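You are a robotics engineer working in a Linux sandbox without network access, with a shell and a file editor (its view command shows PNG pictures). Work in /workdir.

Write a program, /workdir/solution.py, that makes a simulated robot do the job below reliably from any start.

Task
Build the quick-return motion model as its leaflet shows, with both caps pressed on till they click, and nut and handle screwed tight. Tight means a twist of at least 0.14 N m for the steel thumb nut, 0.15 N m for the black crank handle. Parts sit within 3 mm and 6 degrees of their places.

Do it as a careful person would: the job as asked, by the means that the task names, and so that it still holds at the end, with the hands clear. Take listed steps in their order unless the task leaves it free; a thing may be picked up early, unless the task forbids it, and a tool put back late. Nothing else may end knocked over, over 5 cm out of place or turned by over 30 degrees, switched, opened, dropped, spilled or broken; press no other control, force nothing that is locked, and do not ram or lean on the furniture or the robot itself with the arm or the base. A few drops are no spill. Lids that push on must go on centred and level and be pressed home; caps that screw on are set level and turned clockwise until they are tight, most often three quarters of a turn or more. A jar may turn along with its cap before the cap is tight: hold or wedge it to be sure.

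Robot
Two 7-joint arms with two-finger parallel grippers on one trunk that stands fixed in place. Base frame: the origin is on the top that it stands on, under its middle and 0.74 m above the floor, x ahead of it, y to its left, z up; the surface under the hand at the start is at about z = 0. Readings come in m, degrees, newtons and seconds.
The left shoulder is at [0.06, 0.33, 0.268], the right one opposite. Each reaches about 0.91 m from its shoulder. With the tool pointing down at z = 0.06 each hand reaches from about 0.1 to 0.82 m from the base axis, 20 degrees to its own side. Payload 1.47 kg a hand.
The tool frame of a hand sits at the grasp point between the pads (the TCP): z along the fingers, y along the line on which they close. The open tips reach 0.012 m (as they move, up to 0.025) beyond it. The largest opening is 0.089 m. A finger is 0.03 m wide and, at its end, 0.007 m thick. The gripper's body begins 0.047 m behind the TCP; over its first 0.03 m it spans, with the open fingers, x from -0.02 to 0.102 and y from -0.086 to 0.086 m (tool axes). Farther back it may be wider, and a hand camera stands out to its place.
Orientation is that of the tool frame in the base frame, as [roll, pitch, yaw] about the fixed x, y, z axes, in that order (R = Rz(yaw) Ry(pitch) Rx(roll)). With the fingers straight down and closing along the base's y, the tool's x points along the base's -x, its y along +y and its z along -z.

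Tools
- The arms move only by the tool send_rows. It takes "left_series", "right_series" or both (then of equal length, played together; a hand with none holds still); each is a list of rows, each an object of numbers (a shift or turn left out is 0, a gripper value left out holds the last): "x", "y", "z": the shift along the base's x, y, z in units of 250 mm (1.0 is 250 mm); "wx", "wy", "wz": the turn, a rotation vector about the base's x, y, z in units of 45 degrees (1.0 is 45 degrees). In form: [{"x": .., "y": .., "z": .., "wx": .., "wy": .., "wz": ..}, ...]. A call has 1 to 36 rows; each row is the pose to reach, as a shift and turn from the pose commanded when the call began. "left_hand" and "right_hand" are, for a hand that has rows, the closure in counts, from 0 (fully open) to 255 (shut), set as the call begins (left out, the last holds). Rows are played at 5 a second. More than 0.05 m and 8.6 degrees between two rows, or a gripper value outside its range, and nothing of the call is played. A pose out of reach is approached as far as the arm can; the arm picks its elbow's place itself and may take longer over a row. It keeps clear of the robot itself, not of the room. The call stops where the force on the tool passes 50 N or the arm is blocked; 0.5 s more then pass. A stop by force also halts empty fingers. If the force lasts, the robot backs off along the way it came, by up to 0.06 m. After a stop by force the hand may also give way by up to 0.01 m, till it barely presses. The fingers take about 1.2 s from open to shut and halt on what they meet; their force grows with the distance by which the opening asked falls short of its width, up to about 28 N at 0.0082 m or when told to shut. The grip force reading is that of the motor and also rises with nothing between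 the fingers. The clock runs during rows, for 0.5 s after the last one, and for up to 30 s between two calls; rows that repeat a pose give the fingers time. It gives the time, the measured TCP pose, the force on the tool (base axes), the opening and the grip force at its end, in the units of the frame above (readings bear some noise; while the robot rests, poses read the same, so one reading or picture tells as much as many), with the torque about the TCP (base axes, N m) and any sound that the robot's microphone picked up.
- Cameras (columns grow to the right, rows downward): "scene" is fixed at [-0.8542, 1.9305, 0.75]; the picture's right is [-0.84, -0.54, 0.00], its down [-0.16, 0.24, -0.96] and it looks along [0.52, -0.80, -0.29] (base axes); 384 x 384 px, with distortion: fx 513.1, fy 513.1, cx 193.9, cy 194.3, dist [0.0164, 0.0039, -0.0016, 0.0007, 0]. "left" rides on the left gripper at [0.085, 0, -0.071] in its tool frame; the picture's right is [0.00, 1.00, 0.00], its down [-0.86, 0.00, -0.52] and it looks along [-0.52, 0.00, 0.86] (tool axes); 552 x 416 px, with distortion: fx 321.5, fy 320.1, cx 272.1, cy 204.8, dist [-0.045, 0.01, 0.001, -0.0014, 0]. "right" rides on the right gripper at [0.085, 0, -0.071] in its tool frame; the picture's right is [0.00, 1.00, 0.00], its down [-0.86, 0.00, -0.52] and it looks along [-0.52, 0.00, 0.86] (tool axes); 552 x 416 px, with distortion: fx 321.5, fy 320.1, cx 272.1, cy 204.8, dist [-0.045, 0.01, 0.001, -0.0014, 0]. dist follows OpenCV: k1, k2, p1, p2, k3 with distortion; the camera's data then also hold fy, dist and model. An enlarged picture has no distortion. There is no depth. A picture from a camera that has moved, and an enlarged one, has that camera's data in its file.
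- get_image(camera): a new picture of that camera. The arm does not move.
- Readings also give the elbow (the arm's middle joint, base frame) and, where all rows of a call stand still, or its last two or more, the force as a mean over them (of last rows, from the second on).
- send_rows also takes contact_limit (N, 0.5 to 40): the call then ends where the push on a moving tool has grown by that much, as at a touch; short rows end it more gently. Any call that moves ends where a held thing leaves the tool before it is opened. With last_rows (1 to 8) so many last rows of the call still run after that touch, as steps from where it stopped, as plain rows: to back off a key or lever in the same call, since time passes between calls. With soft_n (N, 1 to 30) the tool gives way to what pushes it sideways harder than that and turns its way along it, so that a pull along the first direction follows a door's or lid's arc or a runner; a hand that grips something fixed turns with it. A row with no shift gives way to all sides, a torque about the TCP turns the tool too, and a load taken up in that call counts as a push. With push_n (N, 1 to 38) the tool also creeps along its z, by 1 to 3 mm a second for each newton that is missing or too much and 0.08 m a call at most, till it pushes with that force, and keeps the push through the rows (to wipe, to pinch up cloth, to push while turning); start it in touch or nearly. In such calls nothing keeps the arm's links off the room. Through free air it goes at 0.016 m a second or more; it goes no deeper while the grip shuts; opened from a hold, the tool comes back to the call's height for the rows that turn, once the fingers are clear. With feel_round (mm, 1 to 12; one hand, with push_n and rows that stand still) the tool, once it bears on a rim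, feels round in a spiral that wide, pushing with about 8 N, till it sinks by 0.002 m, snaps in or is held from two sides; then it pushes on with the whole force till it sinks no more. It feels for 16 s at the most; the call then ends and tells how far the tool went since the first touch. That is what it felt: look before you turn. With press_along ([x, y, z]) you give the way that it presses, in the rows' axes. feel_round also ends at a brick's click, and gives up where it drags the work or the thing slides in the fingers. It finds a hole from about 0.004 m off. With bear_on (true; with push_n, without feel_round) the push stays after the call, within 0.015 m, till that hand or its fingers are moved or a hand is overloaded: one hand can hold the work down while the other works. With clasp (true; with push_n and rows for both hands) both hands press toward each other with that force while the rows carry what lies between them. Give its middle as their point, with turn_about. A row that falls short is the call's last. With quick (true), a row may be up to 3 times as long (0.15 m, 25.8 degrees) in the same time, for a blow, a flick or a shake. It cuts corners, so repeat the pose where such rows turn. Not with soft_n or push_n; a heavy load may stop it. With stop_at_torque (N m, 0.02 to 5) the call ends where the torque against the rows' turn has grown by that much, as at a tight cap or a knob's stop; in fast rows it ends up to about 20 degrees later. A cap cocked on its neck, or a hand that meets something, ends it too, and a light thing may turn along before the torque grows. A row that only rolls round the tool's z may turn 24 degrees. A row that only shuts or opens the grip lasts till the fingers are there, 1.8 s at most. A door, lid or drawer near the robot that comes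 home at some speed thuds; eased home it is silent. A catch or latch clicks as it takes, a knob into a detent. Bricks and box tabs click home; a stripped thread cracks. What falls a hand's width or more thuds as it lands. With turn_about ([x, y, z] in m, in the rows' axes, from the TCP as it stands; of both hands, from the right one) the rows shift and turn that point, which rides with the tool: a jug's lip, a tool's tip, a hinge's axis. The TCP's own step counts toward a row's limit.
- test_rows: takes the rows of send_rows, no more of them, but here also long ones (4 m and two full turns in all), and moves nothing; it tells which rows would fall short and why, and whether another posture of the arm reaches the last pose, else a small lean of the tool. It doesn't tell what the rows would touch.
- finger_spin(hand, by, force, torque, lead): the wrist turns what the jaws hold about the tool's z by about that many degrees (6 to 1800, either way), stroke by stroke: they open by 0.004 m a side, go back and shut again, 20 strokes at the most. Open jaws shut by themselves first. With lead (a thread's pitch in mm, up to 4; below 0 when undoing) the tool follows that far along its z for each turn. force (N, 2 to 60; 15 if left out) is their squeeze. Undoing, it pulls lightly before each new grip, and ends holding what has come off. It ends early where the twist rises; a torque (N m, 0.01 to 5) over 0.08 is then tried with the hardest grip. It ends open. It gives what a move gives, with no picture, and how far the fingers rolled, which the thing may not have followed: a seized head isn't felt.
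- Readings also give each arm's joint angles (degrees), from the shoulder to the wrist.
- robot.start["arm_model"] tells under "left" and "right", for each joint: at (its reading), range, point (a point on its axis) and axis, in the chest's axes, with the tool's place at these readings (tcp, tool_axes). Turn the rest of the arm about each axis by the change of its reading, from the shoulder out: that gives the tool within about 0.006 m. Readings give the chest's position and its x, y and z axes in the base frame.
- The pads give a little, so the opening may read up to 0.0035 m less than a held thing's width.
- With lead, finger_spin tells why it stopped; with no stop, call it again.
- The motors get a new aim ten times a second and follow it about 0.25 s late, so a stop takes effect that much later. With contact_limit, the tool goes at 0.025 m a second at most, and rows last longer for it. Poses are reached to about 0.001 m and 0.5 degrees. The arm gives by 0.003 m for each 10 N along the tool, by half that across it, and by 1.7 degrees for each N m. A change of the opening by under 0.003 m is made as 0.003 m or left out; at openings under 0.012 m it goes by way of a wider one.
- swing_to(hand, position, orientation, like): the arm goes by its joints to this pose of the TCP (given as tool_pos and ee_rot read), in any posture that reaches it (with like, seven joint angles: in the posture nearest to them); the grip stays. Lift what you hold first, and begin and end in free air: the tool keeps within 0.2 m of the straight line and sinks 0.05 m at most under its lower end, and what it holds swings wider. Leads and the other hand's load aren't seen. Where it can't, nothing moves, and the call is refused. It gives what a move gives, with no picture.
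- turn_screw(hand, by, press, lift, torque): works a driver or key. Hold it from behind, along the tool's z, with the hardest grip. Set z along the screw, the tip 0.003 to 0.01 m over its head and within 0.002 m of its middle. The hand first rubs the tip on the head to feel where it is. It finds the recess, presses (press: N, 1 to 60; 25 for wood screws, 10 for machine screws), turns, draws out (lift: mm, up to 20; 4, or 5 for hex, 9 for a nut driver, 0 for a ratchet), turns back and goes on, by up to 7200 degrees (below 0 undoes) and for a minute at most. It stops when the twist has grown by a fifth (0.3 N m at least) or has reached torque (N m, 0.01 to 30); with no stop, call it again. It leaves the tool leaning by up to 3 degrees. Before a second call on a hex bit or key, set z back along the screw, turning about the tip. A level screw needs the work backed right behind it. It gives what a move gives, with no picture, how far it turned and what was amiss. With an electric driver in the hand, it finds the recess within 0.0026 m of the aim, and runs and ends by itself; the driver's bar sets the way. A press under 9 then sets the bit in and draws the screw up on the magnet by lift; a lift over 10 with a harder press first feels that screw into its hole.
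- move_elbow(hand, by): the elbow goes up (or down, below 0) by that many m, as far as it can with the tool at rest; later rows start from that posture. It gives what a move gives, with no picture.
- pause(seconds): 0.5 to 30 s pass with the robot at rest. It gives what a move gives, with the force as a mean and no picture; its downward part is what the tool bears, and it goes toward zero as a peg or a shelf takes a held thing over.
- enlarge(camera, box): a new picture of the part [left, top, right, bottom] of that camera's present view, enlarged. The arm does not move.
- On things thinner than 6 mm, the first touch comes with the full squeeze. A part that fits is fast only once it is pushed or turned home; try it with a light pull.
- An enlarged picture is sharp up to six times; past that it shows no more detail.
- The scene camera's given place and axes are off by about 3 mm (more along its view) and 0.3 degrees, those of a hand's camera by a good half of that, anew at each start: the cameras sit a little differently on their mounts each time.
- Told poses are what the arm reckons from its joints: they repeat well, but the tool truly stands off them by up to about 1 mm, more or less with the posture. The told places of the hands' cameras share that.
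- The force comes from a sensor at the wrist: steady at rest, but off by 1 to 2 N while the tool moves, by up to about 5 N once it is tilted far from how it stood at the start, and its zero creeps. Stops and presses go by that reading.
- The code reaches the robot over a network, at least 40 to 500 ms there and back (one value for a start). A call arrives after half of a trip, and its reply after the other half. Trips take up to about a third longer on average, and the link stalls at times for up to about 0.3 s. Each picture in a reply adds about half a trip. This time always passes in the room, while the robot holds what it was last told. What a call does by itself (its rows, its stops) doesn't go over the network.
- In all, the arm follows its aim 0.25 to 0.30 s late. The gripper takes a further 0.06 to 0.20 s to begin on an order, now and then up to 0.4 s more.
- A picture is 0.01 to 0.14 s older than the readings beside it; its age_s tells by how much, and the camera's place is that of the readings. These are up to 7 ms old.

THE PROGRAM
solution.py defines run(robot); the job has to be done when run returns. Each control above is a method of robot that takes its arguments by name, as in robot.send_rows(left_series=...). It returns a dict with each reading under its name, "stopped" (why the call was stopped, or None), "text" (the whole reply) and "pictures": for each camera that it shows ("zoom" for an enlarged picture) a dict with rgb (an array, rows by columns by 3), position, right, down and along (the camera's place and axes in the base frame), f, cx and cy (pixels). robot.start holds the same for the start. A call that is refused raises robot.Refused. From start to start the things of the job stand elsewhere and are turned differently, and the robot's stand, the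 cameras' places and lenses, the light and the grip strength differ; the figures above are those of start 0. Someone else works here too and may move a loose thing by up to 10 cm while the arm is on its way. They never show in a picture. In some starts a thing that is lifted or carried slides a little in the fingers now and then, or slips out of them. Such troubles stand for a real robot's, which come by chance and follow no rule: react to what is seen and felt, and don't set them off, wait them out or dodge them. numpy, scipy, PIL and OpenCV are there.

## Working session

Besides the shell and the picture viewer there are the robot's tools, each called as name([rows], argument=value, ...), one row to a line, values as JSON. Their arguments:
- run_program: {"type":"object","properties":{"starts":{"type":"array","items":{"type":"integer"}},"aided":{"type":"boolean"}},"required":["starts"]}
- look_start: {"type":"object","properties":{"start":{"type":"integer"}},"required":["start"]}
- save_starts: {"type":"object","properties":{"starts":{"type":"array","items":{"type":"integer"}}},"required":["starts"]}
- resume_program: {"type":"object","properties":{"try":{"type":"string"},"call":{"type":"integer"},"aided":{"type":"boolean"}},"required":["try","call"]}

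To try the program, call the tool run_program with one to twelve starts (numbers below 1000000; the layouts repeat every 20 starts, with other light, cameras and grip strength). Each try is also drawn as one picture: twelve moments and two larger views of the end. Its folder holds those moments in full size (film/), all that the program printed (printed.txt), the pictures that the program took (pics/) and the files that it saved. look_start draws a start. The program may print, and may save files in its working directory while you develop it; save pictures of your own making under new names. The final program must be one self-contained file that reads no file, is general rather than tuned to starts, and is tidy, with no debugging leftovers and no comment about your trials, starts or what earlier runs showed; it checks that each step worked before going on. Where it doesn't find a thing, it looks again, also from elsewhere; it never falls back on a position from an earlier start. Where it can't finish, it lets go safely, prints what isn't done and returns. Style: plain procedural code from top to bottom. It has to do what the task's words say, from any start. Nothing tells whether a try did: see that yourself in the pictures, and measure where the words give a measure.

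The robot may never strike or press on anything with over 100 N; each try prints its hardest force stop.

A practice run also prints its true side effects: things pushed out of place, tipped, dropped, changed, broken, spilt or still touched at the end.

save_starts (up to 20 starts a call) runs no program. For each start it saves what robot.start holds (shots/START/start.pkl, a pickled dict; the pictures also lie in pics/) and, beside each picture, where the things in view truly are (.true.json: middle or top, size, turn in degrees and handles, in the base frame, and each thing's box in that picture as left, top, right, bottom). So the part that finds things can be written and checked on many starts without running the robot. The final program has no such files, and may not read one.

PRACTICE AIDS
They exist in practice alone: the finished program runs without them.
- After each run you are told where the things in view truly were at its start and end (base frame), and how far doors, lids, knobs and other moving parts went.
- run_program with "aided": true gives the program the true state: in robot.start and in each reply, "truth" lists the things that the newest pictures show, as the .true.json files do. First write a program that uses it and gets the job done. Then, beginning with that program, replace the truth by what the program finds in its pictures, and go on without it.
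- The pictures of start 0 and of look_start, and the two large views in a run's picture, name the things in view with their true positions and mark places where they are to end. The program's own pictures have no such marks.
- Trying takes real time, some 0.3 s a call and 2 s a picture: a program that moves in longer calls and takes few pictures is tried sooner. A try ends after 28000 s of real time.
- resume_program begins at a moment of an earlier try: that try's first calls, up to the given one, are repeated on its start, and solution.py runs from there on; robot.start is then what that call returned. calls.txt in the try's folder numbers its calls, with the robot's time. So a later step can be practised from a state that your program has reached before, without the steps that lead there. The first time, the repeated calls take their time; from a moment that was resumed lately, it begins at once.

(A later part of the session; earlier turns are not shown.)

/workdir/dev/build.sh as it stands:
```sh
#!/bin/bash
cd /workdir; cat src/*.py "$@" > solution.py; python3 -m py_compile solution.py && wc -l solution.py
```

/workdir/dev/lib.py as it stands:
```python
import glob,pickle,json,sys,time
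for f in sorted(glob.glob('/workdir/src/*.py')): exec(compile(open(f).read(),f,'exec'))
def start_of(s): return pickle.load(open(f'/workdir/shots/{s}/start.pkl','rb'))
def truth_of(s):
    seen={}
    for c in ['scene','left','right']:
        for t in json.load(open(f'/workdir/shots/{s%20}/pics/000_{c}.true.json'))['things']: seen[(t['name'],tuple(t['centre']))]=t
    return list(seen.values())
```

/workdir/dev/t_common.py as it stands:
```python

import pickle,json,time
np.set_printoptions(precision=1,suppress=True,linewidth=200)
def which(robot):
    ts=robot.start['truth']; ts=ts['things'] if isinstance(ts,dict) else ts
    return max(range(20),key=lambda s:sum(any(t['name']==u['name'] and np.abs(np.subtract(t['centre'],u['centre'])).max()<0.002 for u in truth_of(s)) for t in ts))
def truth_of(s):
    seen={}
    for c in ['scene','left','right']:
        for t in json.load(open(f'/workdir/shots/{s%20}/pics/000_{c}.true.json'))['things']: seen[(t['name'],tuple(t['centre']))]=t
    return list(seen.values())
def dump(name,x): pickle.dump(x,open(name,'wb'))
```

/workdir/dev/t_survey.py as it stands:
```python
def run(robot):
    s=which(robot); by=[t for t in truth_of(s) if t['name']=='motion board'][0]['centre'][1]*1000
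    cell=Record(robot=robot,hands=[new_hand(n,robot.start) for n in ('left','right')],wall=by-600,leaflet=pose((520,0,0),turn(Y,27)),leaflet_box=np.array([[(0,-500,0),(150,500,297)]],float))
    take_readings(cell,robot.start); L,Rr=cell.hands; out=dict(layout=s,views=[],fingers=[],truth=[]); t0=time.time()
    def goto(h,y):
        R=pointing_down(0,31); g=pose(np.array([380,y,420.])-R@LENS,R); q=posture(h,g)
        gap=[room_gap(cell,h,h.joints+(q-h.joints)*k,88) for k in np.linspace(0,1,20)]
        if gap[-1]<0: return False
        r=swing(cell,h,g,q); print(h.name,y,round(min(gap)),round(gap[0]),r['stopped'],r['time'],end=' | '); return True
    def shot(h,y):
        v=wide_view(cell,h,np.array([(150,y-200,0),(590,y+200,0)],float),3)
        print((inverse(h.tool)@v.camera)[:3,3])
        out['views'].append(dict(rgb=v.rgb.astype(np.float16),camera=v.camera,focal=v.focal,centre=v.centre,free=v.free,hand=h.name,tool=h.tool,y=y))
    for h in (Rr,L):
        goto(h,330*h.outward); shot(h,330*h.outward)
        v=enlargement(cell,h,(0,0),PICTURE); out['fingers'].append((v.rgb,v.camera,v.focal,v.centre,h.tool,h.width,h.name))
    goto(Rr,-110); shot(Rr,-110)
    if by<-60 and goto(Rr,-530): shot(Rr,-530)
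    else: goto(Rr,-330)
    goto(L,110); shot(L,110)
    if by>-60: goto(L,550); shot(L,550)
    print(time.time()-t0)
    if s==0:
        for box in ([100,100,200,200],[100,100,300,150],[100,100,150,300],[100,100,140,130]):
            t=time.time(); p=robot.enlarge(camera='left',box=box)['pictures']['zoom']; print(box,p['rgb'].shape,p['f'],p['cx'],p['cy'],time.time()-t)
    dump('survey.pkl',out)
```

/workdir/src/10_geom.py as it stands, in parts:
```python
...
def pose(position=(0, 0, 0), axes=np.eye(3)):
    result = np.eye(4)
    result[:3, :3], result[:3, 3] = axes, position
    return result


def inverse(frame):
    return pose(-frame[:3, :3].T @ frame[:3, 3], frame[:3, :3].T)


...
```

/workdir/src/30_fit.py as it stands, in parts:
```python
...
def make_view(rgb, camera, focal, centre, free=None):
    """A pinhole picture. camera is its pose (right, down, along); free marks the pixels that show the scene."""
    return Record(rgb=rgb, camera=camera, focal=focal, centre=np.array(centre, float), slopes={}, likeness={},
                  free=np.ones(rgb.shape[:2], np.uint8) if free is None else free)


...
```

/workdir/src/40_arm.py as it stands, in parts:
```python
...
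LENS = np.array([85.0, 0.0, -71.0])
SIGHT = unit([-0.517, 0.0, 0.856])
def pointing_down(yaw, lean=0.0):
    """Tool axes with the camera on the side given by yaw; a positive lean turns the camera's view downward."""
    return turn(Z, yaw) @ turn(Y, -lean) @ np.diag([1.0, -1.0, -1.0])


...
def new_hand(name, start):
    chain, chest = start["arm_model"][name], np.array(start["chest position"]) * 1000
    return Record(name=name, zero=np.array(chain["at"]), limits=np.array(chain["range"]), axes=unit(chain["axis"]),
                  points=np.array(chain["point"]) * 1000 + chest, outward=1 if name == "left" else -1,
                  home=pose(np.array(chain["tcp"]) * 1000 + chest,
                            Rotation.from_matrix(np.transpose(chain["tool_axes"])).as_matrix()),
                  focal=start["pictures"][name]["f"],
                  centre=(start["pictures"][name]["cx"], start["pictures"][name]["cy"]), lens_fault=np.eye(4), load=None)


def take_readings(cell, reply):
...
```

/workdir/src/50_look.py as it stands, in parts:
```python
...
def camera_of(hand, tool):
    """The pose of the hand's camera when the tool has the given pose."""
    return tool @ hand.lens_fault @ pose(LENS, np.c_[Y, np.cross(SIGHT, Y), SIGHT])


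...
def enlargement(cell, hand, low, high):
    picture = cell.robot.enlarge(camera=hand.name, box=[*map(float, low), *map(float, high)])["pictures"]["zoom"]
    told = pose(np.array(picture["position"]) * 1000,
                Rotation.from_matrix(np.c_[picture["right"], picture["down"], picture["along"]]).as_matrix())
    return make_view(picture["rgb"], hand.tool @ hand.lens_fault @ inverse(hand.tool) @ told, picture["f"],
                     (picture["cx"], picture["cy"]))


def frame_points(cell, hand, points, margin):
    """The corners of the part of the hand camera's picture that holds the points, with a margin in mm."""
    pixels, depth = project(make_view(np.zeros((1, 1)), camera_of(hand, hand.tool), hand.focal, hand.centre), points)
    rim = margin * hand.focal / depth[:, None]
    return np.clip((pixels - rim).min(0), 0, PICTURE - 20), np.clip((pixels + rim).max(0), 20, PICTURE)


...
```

run_program(starts=[20])

```text
start 20: the program ran to its end; ended at 57 s after 41 calls; force stops 0; side effects: none; picture: runs/012_start20/film.png
truly, at the start (base frame, m): motion board middle [0.297, 0.051, 0.028], turned -91.0 degrees; blue crank wheel middle [0.306, 0.329, 0.027], turned -14.0 degrees; orange timing pin middle [0.239, 0.41, 0.026], turned 116.0 degrees; yellow slotted arm middle [0.41, 0.437, 0.025], turned 11.0 degrees; brass slide block middle [0.298, 0.51, 0.01], turned 171.0 degrees; guide rail middle [0.331, -0.186, 0.015], turned -112.0 degrees; guide rail middle [0.459, -0.256, 0.015], turned 125.0 degrees; green ram middle [0.216, -0.174, 0.03], turned -95.0 degrees; black link middle [0.227, -0.348, 0.021], turned -7.0 degrees; curved red arrow middle [0.427, -0.394, 0.014], turned 91.0 degrees; double red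 arrow middle [0.334, -0.34, 0.014], turned -43.0 degrees; white push cap middle [0.422, 0.23, 0.008], turned -5.0 degrees; white push cap middle [0.319, 0.569, 0.007], turned -173.0 degrees; steel thumb nut middle [0.454, 0.275, 0.015], turned 52.0 degrees; black crank handle middle [0.434, 0.329, 0.019], turned -110.0 degrees; parts board middle [0.34, 0.372, 0.014], turned -91.0 degrees
truly, at the end (base frame, m): motion board middle [0.297, 0.051, 0.028], turned -91.0 degrees; blue crank wheel middle [0.306, 0.329, 0.027], turned -14.0 degrees; orange timing pin middle [0.239, 0.41, 0.026], turned 116.0 degrees; yellow slotted arm middle [0.41, 0.437, 0.025], turned 11.0 degrees; brass slide block middle [0.298, 0.51, 0.01], turned 171.0 degrees; guide rail middle [0.331, -0.186, 0.015], turned -112.0 degrees; guide rail middle [0.459, -0.256, 0.015], turned 125.0 degrees; green ram middle [0.216, -0.174, 0.03], turned -95.0 degrees; black link middle [0.227, -0.348, 0.021], turned -7.0 degrees; curved red arrow middle [0.427, -0.394, 0.014], turned 91.0 degrees; double red arrow middle [0.334, -0.34, 0.014], turned -43.0 degrees; white push cap middle [0.422, 0.23, 0.008], turned -5.0 degrees; white push cap middle [0.319, 0.569, 0.007], turned -173.0 degrees; steel thumb nut middle [0.454, 0.275, 0.015], turned 52.0 degrees; black crank handle middle [0.434, 0.329, 0.019], turned -110.0 degrees; parts board middle [0.34, 0.372, 0.014], turned -91.0 degrees
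1  0.  -0.1]
(-1, 0, 0) [-0.3 -0.4 -0.2] [-0.1  0.  -0.1] [-0.3  0.1 -0.2]
(0, 0, -30) [-0.2  0.7 -0.2] [-0.  -0.   0.4] [-0.3 -0.3  0. ]
(20, 10, 0) [0.8 0.4 0.6] [ 0.  -0.  -0.1] [-0.3  0.   0.2]
pause [0.6 0.2 0.4] [ 0.1 -0.1 -0.1] [-0.4  0.   0. ] [ 85.52  -0.87 -70.55] [-0.04 -0.03  0.06]
swing [0.2 0.  0.3] [ 0.17  0.1  -0.  ] [-0.2 -0.2  0. ] [ 85.5    0.73 -70.2 ] [ 0.   -0.05  0.12]
pause [0.3 0.  0.3] [ 0.17  0.1  -0.1 ] [-0.1 -0.1  0.2] [ 85.51   0.58 -70.2 ] [ 0.   -0.01  0.05]
fix [0.2 0.1 0.2] [-0.36  0.02 -0.1 ] [ 0.  -0.3  0. ]
fix [-0.9 -0.4 -1. ] [ 0.17  0.1  -0.1 ] [-0.1 -0.2 -0.2]
swing [-0.2  0.   0.1] [0.21 0.06 0.  ] [-0.2  0.1  0.2] [ 84.12  -0.54 -70.7 ] [ 0.01 -0.03  0.01]
pause [-0.2  0.2  0.2] [0.21 0.06 0.1 ] [-0.2  0.2  0.1] [ 84.32  -0.42 -70.6 ] [ 0.   -0.07  0.08]
fix [-0.2  0.2  0.2] [-0.31 -0.05  0.1 ] [-0.1  0.  -0.1]
fix [-0.3 -0.2  0. ] [ 0.21  0.06 -0.4 ] [-0.2 -0.2 -0.3]
(0.3, 0, 0) [ 0.9  0.  -0.2] [0.21 0.06 0.1 ] [-0.1 -0.1 -0.2]
(0, 0.3, 0) [-0.2 -0.4  0. ] [-0.31 -0.05  0.1 ] [ 0.  -0.3  0. ]
(0, 0, -0.3) [-0.2 -0.4  0.3] [-0.31 -0.05  0.1 ] [ 0.  -0.2  0. ]
(-1, 0, 0) [ 0.6  0.4 -0.8] [0.21 0.06 0.1 ] [ 0.   0.2 -0.3]
(0, 0, -30) [-1.  -0.   0.5] [0.23 0.16 0.1 ] [-0.2 -0.2 -0.1]
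(20, 10, 0) [ 0.5  0.9 -0.5] [-0.3   0.05 -0.4 ] [ 0.4 -0.2  0.1]
pause [ 0.4  0.9 -0.6] [-0.27 -0.36 -0.4 ] [-0.1 -0.3  0.2] [ 84.23   0.06 -70.71] [-0.08 -0.08  0.04]
swing [-0.5 -0.1  0.4] [ 0.04 -0.14 -0.2 ] [-0.1 -0.4  0.2] [ 85.98   0.14 -70.45] [-0.04 -0.05  0.06]
pause [-0.3 -0.2  0.4] [-0.05 -0.09 -0.2 ] [-0.2 -0.2  0.1] [ 85.85  -0.09 -70.5 ] [ 0.07 -0.06  0.07]
fix [ 1.   0.1 -0.7] [-0.05 -0.09  0.3 ] [ 0.  -0.2 -0.3]
fix [-0.7  0.   0.4] [ 0.09 -0.05 -0.2 ] [-0.1  0.  -0.1]
time: 56.5
left_tool_pos: [0.2495, 0.15, 0.1204]
left_ee_rot: [180.0, 0.0, 59.8]
left_contact_force: [0.0, -0.2, 0.0]
left_moment: [0.02, 0.0, 0.0]
left_gripper_width: 0.0888
left_finger_force: 0.0
left_joint angles: [41.5, -34.0, 2.4, 166.3, 1.7, 47.7, 102.1]
left_elbow: [-0.0321, 0.408, 0.54]
right_tool_pos: [0.4443, -0.1316, 0.2682]
right_ee_rot: [179.9, 0.0, 179.9]
right_contact_force: [0.0, -0.1, 0.0]
right_moment: [0.0, 0.0, 0.0]
right_gripper_width: 0.0888
right_finger_force: 0.1
right_joint angles: [53.4, -9.4, -24.5, 119.5, -4.1, 69.0, -149.2]
right_elbow: [0.077, -0.3439, 0.5651]
left joints allow a turn about the tool's z of: [330.0, -120.0]
chest position: [0.0, -0.0001, 0.2681]
chest axes: [[1.0, 0.0, 0.0], [0.0, 1.0, 0.0], [0.0, 0.0, 1.0]]
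```

```bash
cd /workdir && cat runs/012_start20/printed.txt | head -20
```

```text
swing [0.3 0.1 0.1] [-0.1  0.   0. ] [ 0.  -0.3  0. ] [ 85.2   -0.78 -70.5 ] [ 0.01 -0.12  0.11]
pause [0.2 0.1 0. ] [-0.1  0.  -0.1] [ 0.  -0.3  0.1] [ 85.3   -0.93 -70.6 ] [ 0.01 -0.07  0.03]
fix [0.2 0.1 0. ] [-0.1  0.  -0.1] [ 0.1 -0.3  0.2]
fix [-0.9  0.   0. ] [-0.1  0.  -0.1] [-0.1 -0.1 -0.2]
(0.3, 0, 0) [ 0.7  0.1 -0.3] [0.4 0.1 0.4] [-0.1  0.1 -0.1]
(0, 0.3, 0) [-0.1 -0.2 -0.2] [-0.1  0.  -0.1] [-0.1  0.1 -0.2]
(0, 0, -0.3) [ 0.  -0.1  0. ] [-0.1  0.  -0.1] [-0.1  0.  -0.1]
(-1, 0, 0) [-0.3 -0.4 -0.2] [-0.1  0.  -0.1] [-0.3  0.1 -0.2]
(0, 0, -30) [-0.2  0.7 -0.2] [-0.  -0.   0.4] [-0.3 -0.3  0. ]
(20, 10, 0) [0.8 0.4 0.6] [ 0.  -0.  -0.1] [-0.3  0.   0.2]
pause [0.6 0.2 0.4] [ 0.1 -0.1 -0.1] [-0.4  0.   0. ] [ 85.52  -0.87 -70.55] [-0.04 -0.03  0.06]
swing [0.2 0.  0.3] [ 0.17  0.1  -0.  ] [-0.2 -0.2  0. ] [ 85.5    0.73 -70.2 ] [ 0.   -0.05  0.12]
pause [0.3 0.  0.3] [ 0.17  0.1  -0.1 ] [-0.1 -0.1  0.2] [ 85.51   0.58 -70.2 ] [ 0.   -0.01  0.05]
fix [0.2 0.1 0.2] [-0.36  0.02 -0.1 ] [ 0.  -0.3  0. ]
fix [-0.9 -0.4 -1. ] [ 0.17  0.1  -0.1 ] [-0.1 -0.2 -0.2]
swing [-0.2  0.   0.1] [0.21 0.06 0.  ] [-0.2  0.1  0.2] [ 84.12  -0.54 -70.7 ] [ 0.01 -0.03  0.01]
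pause [-0.2  0.2  0.2] [0.21 0.06 0.1 ] [-0.2  0.2  0.1] [ 84.32  -0.42 -70.6 ] [ 0.   -0.07  0.08]
fix [-0.2  0.2  0.2] [-0.31 -0.05  0.1 ] [-0.1  0.  -0.1]
fix [-0.3 -0.2  0. ] [ 0.21  0.06 -0.4 ] [-0.2 -0.2 -0.3]
(0.3, 0, 0) [ 0.9  0.  -0.2] [0.21 0.06 0.1 ] [-0.1 -0.1 -0.2]
```

```bash
cd /workdir
python3 - <<'EOF'
s=open('/workdir/src/50_look.py').read()
a=s.index('    told = pose'); b=s.index('def frame_points')
s=s[:a]+'''    return make_view(picture["rgb"], camera_of(hand, hand.tool), picture["f"], (picture["cx"], picture["cy"]))


'''+s[b:]
s=s.replace('''    return tool @ hand.lens_fault @ pose(LENS, np.c_[Y, np.cross(SIGHT, Y), SIGHT])''','''    return tool @ hand.mount''')
open('/workdir/src/50_look.py','w').write(s)
s=open('/workdir/src/40_arm.py').read()
s=s.replace("lens_fault=np.eye(4), load=None)","load=None,\n                  mount=pose(LENS, np.c_[Y, np.cross(SIGHT, Y), SIGHT]))").replace("-71.0])","-70.5])")
open('/workdir/src/40_arm.py','w').write(s)
s=open('/workdir/dev/t_survey.py').read()
s=s.replace("        print((inverse(h.tool)@v.camera)[:3,3])\n","")
a=s.index("    if s==0:"); b=s.index("    dump(")
s=s[:a]+s[b:]
s=s.replace("print(h.name,y,round(min(gap)),round(gap[0]),r['stopped'],r['time'],end=' | ')","print(round(min(gap)),r['stopped'] or '',end=' ')")
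s=s.replace("def enlargement_","def enlargement_")
s=s.replace("    take_readings(cell,robot.start);","""    seen={}; plain=robot.enlarge
    def spy(**k):
        r=plain(**k); ts=r['truth']; ts=ts['things'] if isinstance(ts,dict) else ts
        for t in ts: seen[(t['name'],tuple(t['centre']))]=t
        return r
    cell.robot=Record(enlarge=spy,swing_to=robot.swing_to,send_rows=robot.send_rows)
    take_readings(cell,robot.start);""").replace("    dump(","    out['truth']=list(seen.values()); dump(")
open('/workdir/dev/t_survey.py','w').write(s)
EOF
dev/build.sh dev/t_common.py dev/t_survey.py
```

```text
622 solution.py
```

run_program(starts=[20,21,22,23,24,25,26,27,28,29], aided=true)

```text
start 20: the program ran to its end; ended at 32 s after 37 calls; force stops 0; side effects: none; picture: runs/013_start20/film.png
truly, at the start (base frame, m): motion board middle [0.297, 0.051, 0.028], turned -91.0 degrees; blue crank wheel middle [0.306, 0.329, 0.027], turned -14.0 degrees; orange timing pin middle [0.239, 0.41, 0.026], turned 116.0 degrees; yellow slotted arm middle [0.41, 0.437, 0.025], turned 11.0 degrees; brass slide block middle [0.298, 0.51, 0.01], turned 171.0 degrees; guide rail middle [0.331, -0.186, 0.015], turned -112.0 degrees; guide rail middle [0.459, -0.256, 0.015], turned 125.0 degrees; green ram middle [0.216, -0.174, 0.03], turned -95.0 degrees; black link middle [0.227, -0.348, 0.021], turned -7.0 degrees; curved red arrow middle [0.427, -0.394, 0.014], turned 91.0 degrees; double red arrow middle [0.334, -0.34, 0.014], turned -43.0 degrees; white push cap middle [0.422, 0.23, 0.008], turned -5.0 degrees; white push cap middle [0.319, 0.569, 0.007], turned -173.0 degrees; steel thumb nut middle [0.454, 0.275, 0.015], turned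 52.0 degrees; black crank handle middle [0.434, 0.329, 0.019], turned -110.0 degrees; parts board middle [0.34, 0.372, 0.014], turned -91.0 degrees
truly, at the end (base frame, m): motion board middle [0.297, 0.051, 0.028], turned -91.0 degrees; blue crank wheel middle [0.306, 0.329, 0.027], turned -14.0 degrees; orange timing pin middle [0.239, 0.41, 0.026], turned 116.0 degrees; yellow slotted arm middle [0.41, 0.437, 0.025], turned 11.0 degrees; brass slide block middle [0.298, 0.51, 0.01], turned 171.0 degrees; guide rail middle [0.331, -0.186, 0.015], turned -112.0 degrees; guide rail middle [0.459, -0.256, 0.015], turned 125.0 degrees; green ram middle [0.216, -0.174, 0.03], turned -95.0 degrees; black link middle [0.227, -0.348, 0.021], turned -7.0 degrees; curved red arrow middle [0.427, -0.394, 0.014], turned 91.0 degrees; double red arrow middle [0.334, -0.34, 0.014], turned -43.0 degrees; white push cap middle [0.422, 0.23, 0.008], turned -5.0 degrees; white push cap middle [0.319, 0.569, 0.007], turned -173.0 degrees; steel thumb nut middle [0.454, 0.275, 0.015], turned 52.0 degrees; black crank handle middle [0.434, 0.329, 0.019], turned -110.0 degrees; parts board middle [0.321, -0.281, 0.009], turned -97.0 degrees
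55  132  131  135  82  38.32142233848572

start 21: the program ran to its end; ended at 23 s after 37 calls; force stops 0; side effects: none; picture: runs/013_start21/film.png
truly, at the start (base frame, m): motion board middle [0.281, 0.054, 0.028], turned -87.0 degrees; blue crank wheel middle [0.206, 0.369, 0.027], turned -8.0 degrees; orange timing pin middle [0.359, 0.287, 0.026], turned -138.0 degrees; yellow slotted arm middle [0.457, 0.437, 0.02], turned -28.0 degrees; brass slide block middle [0.29, 0.29, 0.013], turned -7.0 degrees; guide rail middle [0.343, -0.209, 0.015], turned 11.0 degrees; guide rail middle [0.487, -0.375, 0.006], turned -93.0 degrees; green ram middle [0.474, -0.255, 0.03], turned -89.0 degrees; black link middle [0.225, -0.346, 0.021], turned -4.0 degrees; curved red arrow middle [0.257, -0.189, 0.014], turned -135.0 degrees; double red arrow middle [0.345, -0.363, 0.014], turned -173.0 degrees; white push cap middle [0.478, 0.393, 0.015], turned 177.0 degrees; steel thumb nut middle [0.428, 0.36, 0.015], turned 112.0 degrees; black crank handle middle [0.333, 0.384, 0.019], turned 106.0 degrees; motion model leaflet middle [0.624, 0.04, 0.133], turned -90.0 degrees; parts board middle [0.315, -0.274, 0.009], turned -94.0 degrees
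truly, at the end (base frame, m): motion board middle [0.281, 0.054, 0.028], turned -87.0 degrees; blue crank wheel middle [0.206, 0.369, 0.027], turned -8.0 degrees; orange timing pin middle [0.359, 0.287, 0.026], turned -138.0 degrees; yellow slotted arm middle [0.457, 0.437, 0.02], turned -28.0 degrees; brass slide block middle [0.29, 0.29, 0.013], turned -7.0 degrees; guide rail middle [0.343, -0.209, 0.015], turned 11.0 degrees; guide rail middle [0.487, -0.375, 0.006], turned -93.0 degrees; green ram middle [0.474, -0.255, 0.03], turned -89.0 degrees; black link middle [0.225, -0.346, 0.021], turned -4.0 degrees; curved red arrow middle [0.257, -0.189, 0.014], turned -135.0 degrees; double red arrow middle [0.345, -0.363, 0.014], turned -173.0 degrees; white push cap middle [0.478, 0.393, 0.015], turned 177.0 degrees; steel thumb nut middle [0.428, 0.36, 0.015], turned 112.0 degrees; black crank handle middle [0.333, 0.384, 0.019], turned 106.0 degrees; parts board middle [0.315, -0.274, 0.009], turned -94.0 degrees; parts board middle [0.323, 0.41, 0.014], turned -81.0 degrees
69  114  128  135  82  33.15174174308777

start 22: the program ran to its end; ended at 35 s after 38 calls; force stops 0; side effects: none; picture: runs/013_start22/film.png
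truly, at the start (base frame, m): motion board middle [0.263, -0.013, 0.028], turned -178.0 degrees; blue crank wheel middle [0.264, 0.263, 0.027], turned -90.0 degrees; orange timing pin middle [0.296, 0.418, 0.026], turned 128.0 degrees; yellow slotted arm middle [0.363, 0.408, 0.02], turned 86.0 degrees; brass slide block middle [0.273, 0.182, 0.005], turned -178.0 degrees; guide rail middle [0.256, -0.27, 0.015], turned -97.0 degrees; guide rail middle [0.397, -0.187, 0.015], turned 61.0 degrees; green ram middle [0.373, -0.398, 0.03], turned 44.0 degrees; black link middle [0.256, -0.382, 0.021], turned 5.0 degrees; curved red arrow middle [0.417, -0.279, 0.014], turned 33.0 degrees; double red arrow middle [0.475, -0.396, 0.014], turned -150.0 degrees; white push cap middle [0.332, 0.47, 0.008], turned 2.0 degrees; white push cap middle [0.478, 0.198, 0.015], turned -150.0 degrees; steel thumb nut middle [0.226, 0.356, 0.015], turned -150.0 degrees; black crank handle middle [0.476, 0.406, 0.019], turned -73.0 degrees; parts board middle [0.356, 0.325, 0.014], turned -90.0 degrees
truly, at the end (base frame, m): motion board middle [0.263, -0.013, 0.028], turned -178.0 degrees; blue crank wheel middle [0.264, 0.263, 0.027], turned -90.0 degrees; orange timing pin middle [0.296, 0.418, 0.026], turned 128.0 degrees; yellow slotted arm middle [0.363, 0.408, 0.02], turned 86.0 degrees; brass slide block middle [0.273, 0.182, 0.005], turned -178.0 degrees; guide rail middle [0.256, -0.27, 0.015], turned -97.0 degrees; guide rail middle [0.397, -0.187, 0.015], turned 61.0 degrees; green ram middle [0.373, -0.398, 0.03], turned 44.0 degrees; black link middle [0.256, -0.382, 0.021], turned 5.0 degrees; curved red arrow middle [0.417, -0.279, 0.014], turned 33.0 degrees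; double red arrow middle [0.475, -0.396, 0.014], turned -150.0 degrees; white push cap middle [0.332, 0.47, 0.008], turned 2.0 degrees; white push cap middle [0.478, 0.198, 0.015], turned -150.0 degrees; black crank handle middle [0.476, 0.406, 0.019], turned -73.0 degrees; parts board middle [0.334, -0.297, 0.009], turned -85.0 degrees; parts board middle [0.356, 0.325, 0.014], turned -90.0 degrees
47  77  60  66  136  82  39.175649642944336

start 23: the program ran to its end; ended at 28 s after 37 calls; force stops 0; side effects: none; picture: runs/013_start23/film.png
truly, at the start (base frame, m): motion board middle [0.292, 0.062, 0.028], turned 171.0 degrees; blue crank wheel middle [0.247, 0.284, 0.027], turned -176.0 degrees; orange timing pin middle [0.324, 0.248, 0.026], turned 38.0 degrees; yellow slotted arm middle [0.278, 0.448, 0.025], turned -146.0 degrees; brass slide block middle [0.343, 0.401, 0.013], turned 75.0 degrees; guide rail middle [0.282, -0.153, 0.015], turned -102.0 degrees; guide rail middle [0.424, -0.373, 0.015], turned -65.0 degrees; green ram middle [0.263, -0.273, 0.03], turned 166.0 degrees; black link middle [0.23, -0.324, 0.021], turned -12.0 degrees; curved red arrow middle [0.443, -0.238, 0.014], turned -176.0 degrees; double red arrow middle [0.26, -0.392, 0.012], turned -106.0 degrees; white push cap middle [0.438, 0.514, 0.01], turned -150.0 degrees; white push cap middle [0.409, 0.343, 0.015], turned -107.0 degrees; steel thumb nut middle [0.524, 0.307, 0.01], turned 76.0 degrees; black crank handle middle [0.528, 0.459, 0.015], turned 109.0 degrees; motion model leaflet middle [0.626, 0.06, 0.133], turned -90.0 degrees
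truly, at the end (base frame, m): motion board middle [0.292, 0.062, 0.028], turned 171.0 degrees; blue crank wheel middle [0.247, 0.284, 0.027], turned -176.0 degrees; orange timing pin middle [0.324, 0.248, 0.026], turned 38.0 degrees; yellow slotted arm middle [0.278, 0.448, 0.025], turned -146.0 degrees; brass slide block middle [0.343, 0.401, 0.013], turned 75.0 degrees; guide rail middle [0.282, -0.153, 0.015], turned -102.0 degrees; guide rail middle [0.424, -0.373, 0.015], turned -65.0 degrees; green ram middle [0.263, -0.273, 0.03], turned 166.0 degrees; black link middle [0.23, -0.324, 0.021], turned -12.0 degrees; curved red arrow middle [0.443, -0.238, 0.014], turned -176.0 degrees; double red arrow middle [0.26, -0.392, 0.012], turned -106.0 degrees; white push cap middle [0.438, 0.514, 0.01], turned -150.0 degrees; white push cap middle [0.409, 0.343, 0.015], turned -107.0 degrees; steel thumb nut middle [0.524, 0.307, 0.01], turned 76.0 degrees; black crank handle middle [0.528, 0.459, 0.015], turned 109.0 degrees; parts board middle [0.33, -0.266, 0.009], turned -102.0 degrees
86  133  119  134  82  35.066734790802

start 24: the program ran to its end; ended at 23 s after 38 calls; force stops 0; side effects: none; picture: runs/013_start24/film.png
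truly, at the start (base frame, m): motion board middle [0.323, -0.036, 0.028], turned -88.0 degrees; blue crank wheel middle [0.19, 0.212, 0.026], turned -122.0 degrees; orange timing pin middle [0.414, 0.269, 0.026], turned -156.0 degrees; yellow slotted arm middle [0.317, 0.374, 0.026], turned 36.0 degrees; brass slide block middle [0.458, 0.178, 0.013], turned -11.0 degrees; guide rail middle [0.488, -0.456, 0.015], turned -6.0 degrees; guide rail middle [0.266, -0.401, 0.015], turned -91.0 degrees; green ram middle [0.297, -0.238, 0.03], turned -21.0 degrees; curved red arrow middle [0.379, -0.351, 0.014], turned 100.0 degrees; double red arrow middle [0.305, -0.496, 0.012], turned -108.0 degrees; white push cap middle [0.495, 0.168, 0.015], turned -124.0 degrees; white push cap middle [0.286, 0.167, 0.015], turned 116.0 degrees; steel thumb nut middle [0.347, 0.228, 0.015], turned 163.0 degrees; black crank handle middle [0.467, 0.352, 0.019], turned -49.0 degrees; parts board middle [0.356, 0.275, 0.014], turned -90.0 degrees; motion model leaflet middle [0.63, -0.038, 0.133], turned -90.0 degrees
truly, at the end (base frame, m): motion board middle [0.323, -0.036, 0.028], turned -88.0 degrees; blue crank wheel middle [0.19, 0.212, 0.026], turned -122.0 degrees; orange timing pin middle [0.414, 0.269, 0.026], turned -156.0 degrees; yellow slotted arm middle [0.317, 0.374, 0.026], turned 36.0 degrees; brass slide block middle [0.458, 0.178, 0.013], turned -11.0 degrees; guide rail middle [0.488, -0.456, 0.015], turned -6.0 degrees; guide rail middle [0.266, -0.401, 0.015], turned -91.0 degrees; green ram middle [0.297, -0.238, 0.03], turned -21.0 degrees; black link middle [0.253, -0.434, 0.021], turned -2.0 degrees; curved red arrow middle [0.379, -0.351, 0.014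], turned 100.0 degrees; double red arrow middle [0.305, -0.496, 0.012], turned -108.0 degrees; white push cap middle [0.495, 0.168, 0.015], turned -124.0 degrees; white push cap middle [0.286, 0.167, 0.015], turned 116.0 degrees; steel thumb nut middle [0.347, 0.228, 0.015], turned 163.0 degrees; black crank handle middle [0.467, 0.352, 0.019], turned -49.0 degrees; parts board middle [0.341, -0.36, 0.009], turned -92.0 degrees
54  120  83  88  135  82  31.59927225112915

start 25: the program ran to its end; ended at 26 s after 38 calls; force stops 0; side effects: none; picture: runs/013_start25/film.png
truly, at the start (base frame, m): motion board middle [0.271, -0.044, 0.028], turned -89.0 degrees; blue crank wheel middle [0.282, 0.282, 0.027], turned -91.0 degrees; orange timing pin middle [0.513, 0.258, 0.026], turned -29.0 degrees; yellow slotted arm middle [0.269, 0.392, 0.025], turned 13.0 degrees; brass slide block middle [0.194, 0.253, 0.011], turned -42.0 degrees; guide rail middle [0.33, -0.29, 0.015], turned 157.0 degrees; guide rail middle [0.318, -0.395, 0.015], turned -94.0 degrees; green ram middle [0.437, -0.481, 0.03], turned -71.0 degrees; black link middle [0.235, -0.437, 0.021], turned -1.0 degrees; curved red arrow middle [0.208, -0.269, 0.014], turned -153.0 degrees; double red arrow middle [0.491, -0.351, 0.012], turned -148.0 degrees; white push cap middle [0.541, 0.316, 0.007], turned -179.0 degrees; white push cap middle [0.287, 0.152, 0.007], turned 6.0 degrees; steel thumb nut middle [0.375, 0.277, 0.015], turned 91.0 degrees; black crank handle middle [0.467, 0.359, 0.019], turned -98.0 degrees; motion model leaflet middle [0.619, -0.073, 0.133], turned -90.0 degrees
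truly, at the end (base frame, m): motion board middle [0.271, -0.044, 0.028], turned -89.0 degrees; blue crank wheel middle [0.282, 0.282, 0.027], turned -91.0 degrees; orange timing pin middle [0.513, 0.258, 0.026], turned -29.0 degrees; yellow slotted arm middle [0.269, 0.392, 0.025], turned 13.0 degrees; brass slide block middle [0.194, 0.253, 0.011], turned -42.0 degrees; guide rail middle [0.33, -0.29, 0.015], turned 157.0 degrees; guide rail middle [0.318, -0.395, 0.015], turned -94.0 degrees; green ram middle [0.437, -0.481, 0.03], turned -71.0 degrees; black link middle [0.235, -0.437, 0.021], turned -1.0 degrees; curved red arrow middle [0.208, -0.269, 0.014], turned -153.0 degrees; double red arrow middle [0.491, -0.351, 0.012], turned -148.0 degrees; white push cap middle [0.541, 0.316, 0.007], turned -179.0 degrees; white push cap middle [0.287, 0.152, 0.007], turned 6.0 degrees; steel thumb nut middle [0.375, 0.277, 0.015], turned 91.0 degrees; black crank handle middle [0.467, 0.359, 0.019], turned -98.0 degrees; parts board middle [0.321, -0.36, 0.009], turned -91.0 degrees
71  86  91  96  134  82  30.927322387695312

start 26: the program ran to its end; ended at 30 s after 37 calls; force stops 0; side effects: none; picture: runs/013_start26/film.png
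truly, at the start (base frame, m): motion board middle [0.326, -0.194, 0.028], turned -94.0 degrees; blue crank wheel middle [0.185, 0.075, 0.026], turned -57.0 degrees; orange timing pin middle [0.525, 0.114, 0.018], turned 64.0 degrees; yellow slotted arm middle [0.491, 0.215, 0.023], turned -16.0 degrees; brass slide block middle [0.296, 0.137, 0.013], turned 161.0 degrees; guide rail middle [0.291, -0.449, 0.015], turned -94.0 degrees; guide rail middle [0.351, -0.482, 0.015], turned 87.0 degrees; green ram middle [0.226, -0.501, 0.03], turned -170.0 degrees; black link middle [0.266, -0.626, 0.021], turned -4.0 degrees; curved red arrow middle [0.47, -0.541, 0.014], turned 92.0 degrees; double red arrow middle [0.187, -0.627, 0.013], turned 176.0 degrees; white push cap middle [0.237, 0.165, 0.015], turned 71.0 degrees; white push cap middle [0.321, 0.187, 0.015], turned -130.0 degrees; steel thumb nut middle [0.394, 0.082, 0.015], turned -173.0 degrees; black crank handle middle [0.352, 0.002, 0.019], turned 14.0 degrees; parts board middle [0.356, 0.125, 0.014], turned -90.0 degrees
truly, at the end (base frame, m): motion board middle [0.326, -0.194, 0.028], turned -94.0 degrees; blue crank wheel middle [0.185, 0.075, 0.026], turned -57.0 degrees; orange timing pin middle [0.525, 0.114, 0.018], turned 64.0 degrees; yellow slotted arm middle [0.491, 0.215, 0.023], turned -16.0 degrees; brass slide block middle [0.296, 0.137, 0.013], turned 161.0 degrees; guide rail middle [0.291, -0.449, 0.015], turned -94.0 degrees; guide rail middle [0.351, -0.482, 0.015], turned 87.0 degrees; green ram middle [0.226, -0.501, 0.03], turned -170.0 degrees; black link middle [0.266, -0.626, 0.021], turned -4.0 degrees; curved red arrow middle [0.47, -0.541, 0.014], turned 92.0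 degrees; double red arrow middle [0.187, -0.627, 0.013], turned 176.0 degrees; white push cap middle [0.237, 0.165, 0.015], turned 71.0 degrees; white push cap middle [0.321, 0.187, 0.015], turned -130.0 degrees; steel thumb nut middle [0.394, 0.082, 0.015], turned -173.0 degrees; black crank handle middle [0.352, 0.002, 0.019], turned 14.0 degrees; parts board middle [0.356, 0.125, 0.014], turned -90.0 degrees
-22  103  135  78  136  33.62459063529968

start 27: the program ran to its end; ended at 25 s after 38 calls; force stops 0; side effects: none; picture: runs/013_start27/film.png
truly, at the start (base frame, m): motion board middle [0.322, -0.041, 0.028], turned -173.0 degrees; blue crank wheel middle [0.187, 0.228, 0.027], turned 158.0 degrees; orange timing pin middle [0.454, 0.215, 0.026], turned -177.0 degrees; yellow slotted arm middle [0.24, 0.428, 0.02], turned -1.0 degrees; brass slide block middle [0.403, 0.172, 0.013], turned -77.0 degrees; guide rail middle [0.355, -0.493, 0.013], turned 111.0 degrees; guide rail middle [0.284, -0.303, 0.015], turned -90.0 degrees; black link middle [0.271, -0.433, 0.021], turned 0.0 degrees; curved red arrow middle [0.413, -0.355, 0.014], turned -128.0 degrees; double red arrow middle [0.519, -0.454, 0.013], turned -12.0 degrees; white push cap middle [0.461, 0.395, 0.015], turned 174.0 degrees; white push cap middle [0.303, 0.27, 0.015], turned -31.0 degrees; steel thumb nut middle [0.399, 0.333, 0.015], turned -64.0 degrees; black crank handle middle [0.474, 0.346, 0.019], turned -71.0 degrees; parts board middle [0.356, -0.355, 0.009], turned -90.0 degrees; motion model leaflet middle [0.622, 0.019, 0.133], turned -93.0 degrees
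truly, at the end (base frame, m): motion board middle [0.322, -0.041, 0.028], turned -173.0 degrees; blue crank wheel middle [0.187, 0.228, 0.027], turned 158.0 degrees; orange timing pin middle [0.454, 0.215, 0.026], turned -177.0 degrees; yellow slotted arm middle [0.24, 0.428, 0.02], turned -1.0 degrees; brass slide block middle [0.403, 0.172, 0.013], turned -77.0 degrees; guide rail middle [0.355, -0.493, 0.013], turned 111.0 degrees; guide rail middle [0.284, -0.303, 0.015], turned -90.0 degrees; green ram middle [0.185, -0.361, 0.027], turned 89.0 degrees; black link middle [0.271, -0.433, 0.021], turned 0.0 degrees; curved red arrow middle [0.413, -0.355, 0.014], turned -128.0 degrees; double red arrow middle [0.519, -0.454, 0.013], turned -12.0 degrees; white push cap middle [0.461, 0.395, 0.015], turned 174.0 degrees; white push cap middle [0.303, 0.27, 0.015], turned -31.0 degrees; steel thumb nut middle [0.399, 0.333, 0.015], turned -64.0 degrees; black crank handle middle [0.474, 0.346, 0.019], turned -71.0 degrees; parts board middle [0.356, -0.355, 0.009], turned -90.0 degrees
62  114  88  93  135  82  35.19809365272522

start 28: the program ran to its end; ended at 24 s after 38 calls; force stops 0; side effects: none; picture: runs/013_start28/film.png
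truly, at the start (base frame, m): motion board middle [0.254, -0.035, 0.028], turned -178.0 degrees; blue crank wheel middle [0.291, 0.273, 0.027], turned 97.0 degrees; orange timing pin middle [0.278, 0.196, 0.026], turned 25.0 degrees; yellow slotted arm middle [0.356, 0.363, 0.03], turned 0.0 degrees; brass slide block middle [0.459, 0.415, 0.009], turned -155.0 degrees; guide rail middle [0.268, -0.254, 0.015], turned -91.0 degrees; guide rail middle [0.187, -0.341, 0.015], turned -33.0 degrees; green ram middle [0.472, -0.475, 0.03], turned 32.0 degrees; black link middle [0.251, -0.432, 0.021], turned -1.0 degrees; curved red arrow middle [0.438, -0.272, 0.014], turned -133.0 degrees; double red arrow middle [0.362, -0.399, 0.014], turned -91.0 degrees; white push cap middle [0.505, 0.334, 0.015], turned -172.0 degrees; white push cap middle [0.167, 0.206, 0.007], turned -71.0 degrees; steel thumb nut middle [0.236, 0.162, 0.015], turned -43.0 degrees; black crank handle middle [0.453, 0.278, 0.019], turned -33.0 degrees; parts board middle [0.338, -0.355, 0.009], turned -91.0 degrees
truly, at the end (base frame, m): motion board middle [0.254, -0.035, 0.028], turned -178.0 degrees; blue crank wheel middle [0.291, 0.273, 0.027], turned 97.0 degrees; orange timing pin middle [0.278, 0.196, 0.026], turned 25.0 degrees; yellow slotted arm middle [0.356, 0.363, 0.03], turned 0.0 degrees; brass slide block middle [0.459, 0.415, 0.009], turned -155.0 degrees; guide rail middle [0.268, -0.254, 0.015], turned -91.0 degrees; guide rail middle [0.187, -0.341, 0.015], turned -33.0 degrees; green ram middle [0.472, -0.475, 0.03], turned 32.0 degrees; black link middle [0.251, -0.432, 0.021], turned -1.0 degrees; curved red arrow middle [0.438, -0.272, 0.014], turned -133.0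 degrees; double red arrow middle [0.362, -0.399, 0.014], turned -91.0 degrees; white push cap middle [0.505, 0.334, 0.015], turned -172.0 degrees; white push cap middle [0.167, 0.206, 0.007], turned -71.0 degrees; steel thumb nut middle [0.236, 0.162, 0.015], turned -43.0 degrees; black crank handle middle [0.453, 0.278, 0.019], turned -33.0 degrees; parts board middle [0.338, -0.355, 0.009], turned -91.0 degrees
55  126  82  87  134  82  34.289435386657715

start 29: the program ran to its end; ended at 34 s after 37 calls; force stops 0; side effects: none; picture: runs/013_start29/film.png
truly, at the start (base frame, m): motion board middle [0.311, -0.19, 0.028], turned -90.0 degrees; blue crank wheel middle [0.191, 0.096, 0.027], turned 121.0 degrees; orange timing pin middle [0.404, 0.033, 0.026], turned 38.0 degrees; yellow slotted arm middle [0.38, 0.188, 0.02], turned -71.0 degrees; brass slide block middle [0.406, -0.004, 0.013], turned -75.0 degrees; guide rail middle [0.387, -0.641, 0.014], turned 162.0 degrees; guide rail middle [0.356, -0.401, 0.015], turned 63.0 degrees; green ram middle [0.298, -0.629, 0.03], turned 136.0 degrees; black link middle [0.271, -0.583, 0.021], turned 0.0 degrees; curved red arrow middle [0.408, -0.507, 0.014], turned 39.0 degrees; double red arrow middle [0.497, -0.588, 0.014], turned 13.0 degrees; white push cap middle [0.497, 0.054, 0.015], turned -131.0 degrees; white push cap middle [0.475, 0.206, 0.015], turned 60.0 degrees; steel thumb nut middle [0.383, 0.069, 0.015], turned 15.0 degrees; black crank handle middle [0.515, 0.151, 0.019], turned 178.0 degrees; parts board middle [0.356, -0.505, 0.009], turned -90.0 degrees
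truly, at the end (base frame, m): motion board middle [0.311, -0.19, 0.028], turned -90.0 degrees; blue crank wheel middle [0.191, 0.096, 0.027], turned 121.0 degrees; orange timing pin middle [0.404, 0.033, 0.026], turned 38.0 degrees; yellow slotted arm middle [0.38, 0.188, 0.02], turned -71.0 degrees; brass slide block middle [0.406, -0.004, 0.013], turned -75.0 degrees; guide rail middle [0.387, -0.641, 0.014], turned 162.0 degrees; guide rail middle [0.356, -0.401, 0.015], turned 63.0 degrees; green ram middle [0.298, -0.629, 0.03], turned 136.0 degrees; black link middle [0.271, -0.583, 0.021], turned 0.0 degrees; curved red arrow middle [0.408, -0.507, 0.014], turned 39.0 degrees; double red arrow middle [0.497, -0.588, 0.014], turned 13.0 degrees; white push cap middle [0.497, 0.054, 0.015], turned -131.0 degrees; white push cap middle [0.475, 0.206, 0.015], turned 60.0 degrees; steel thumb nut middle [0.383, 0.069, 0.015], turned 15.0 degrees; black crank handle middle [0.515, 0.151, 0.019], turned 178.0 degrees; parts board middle [0.356, 0.125, 0.014], turned -90.0 degrees
79  36  135  78  135  38.38281536102295
```

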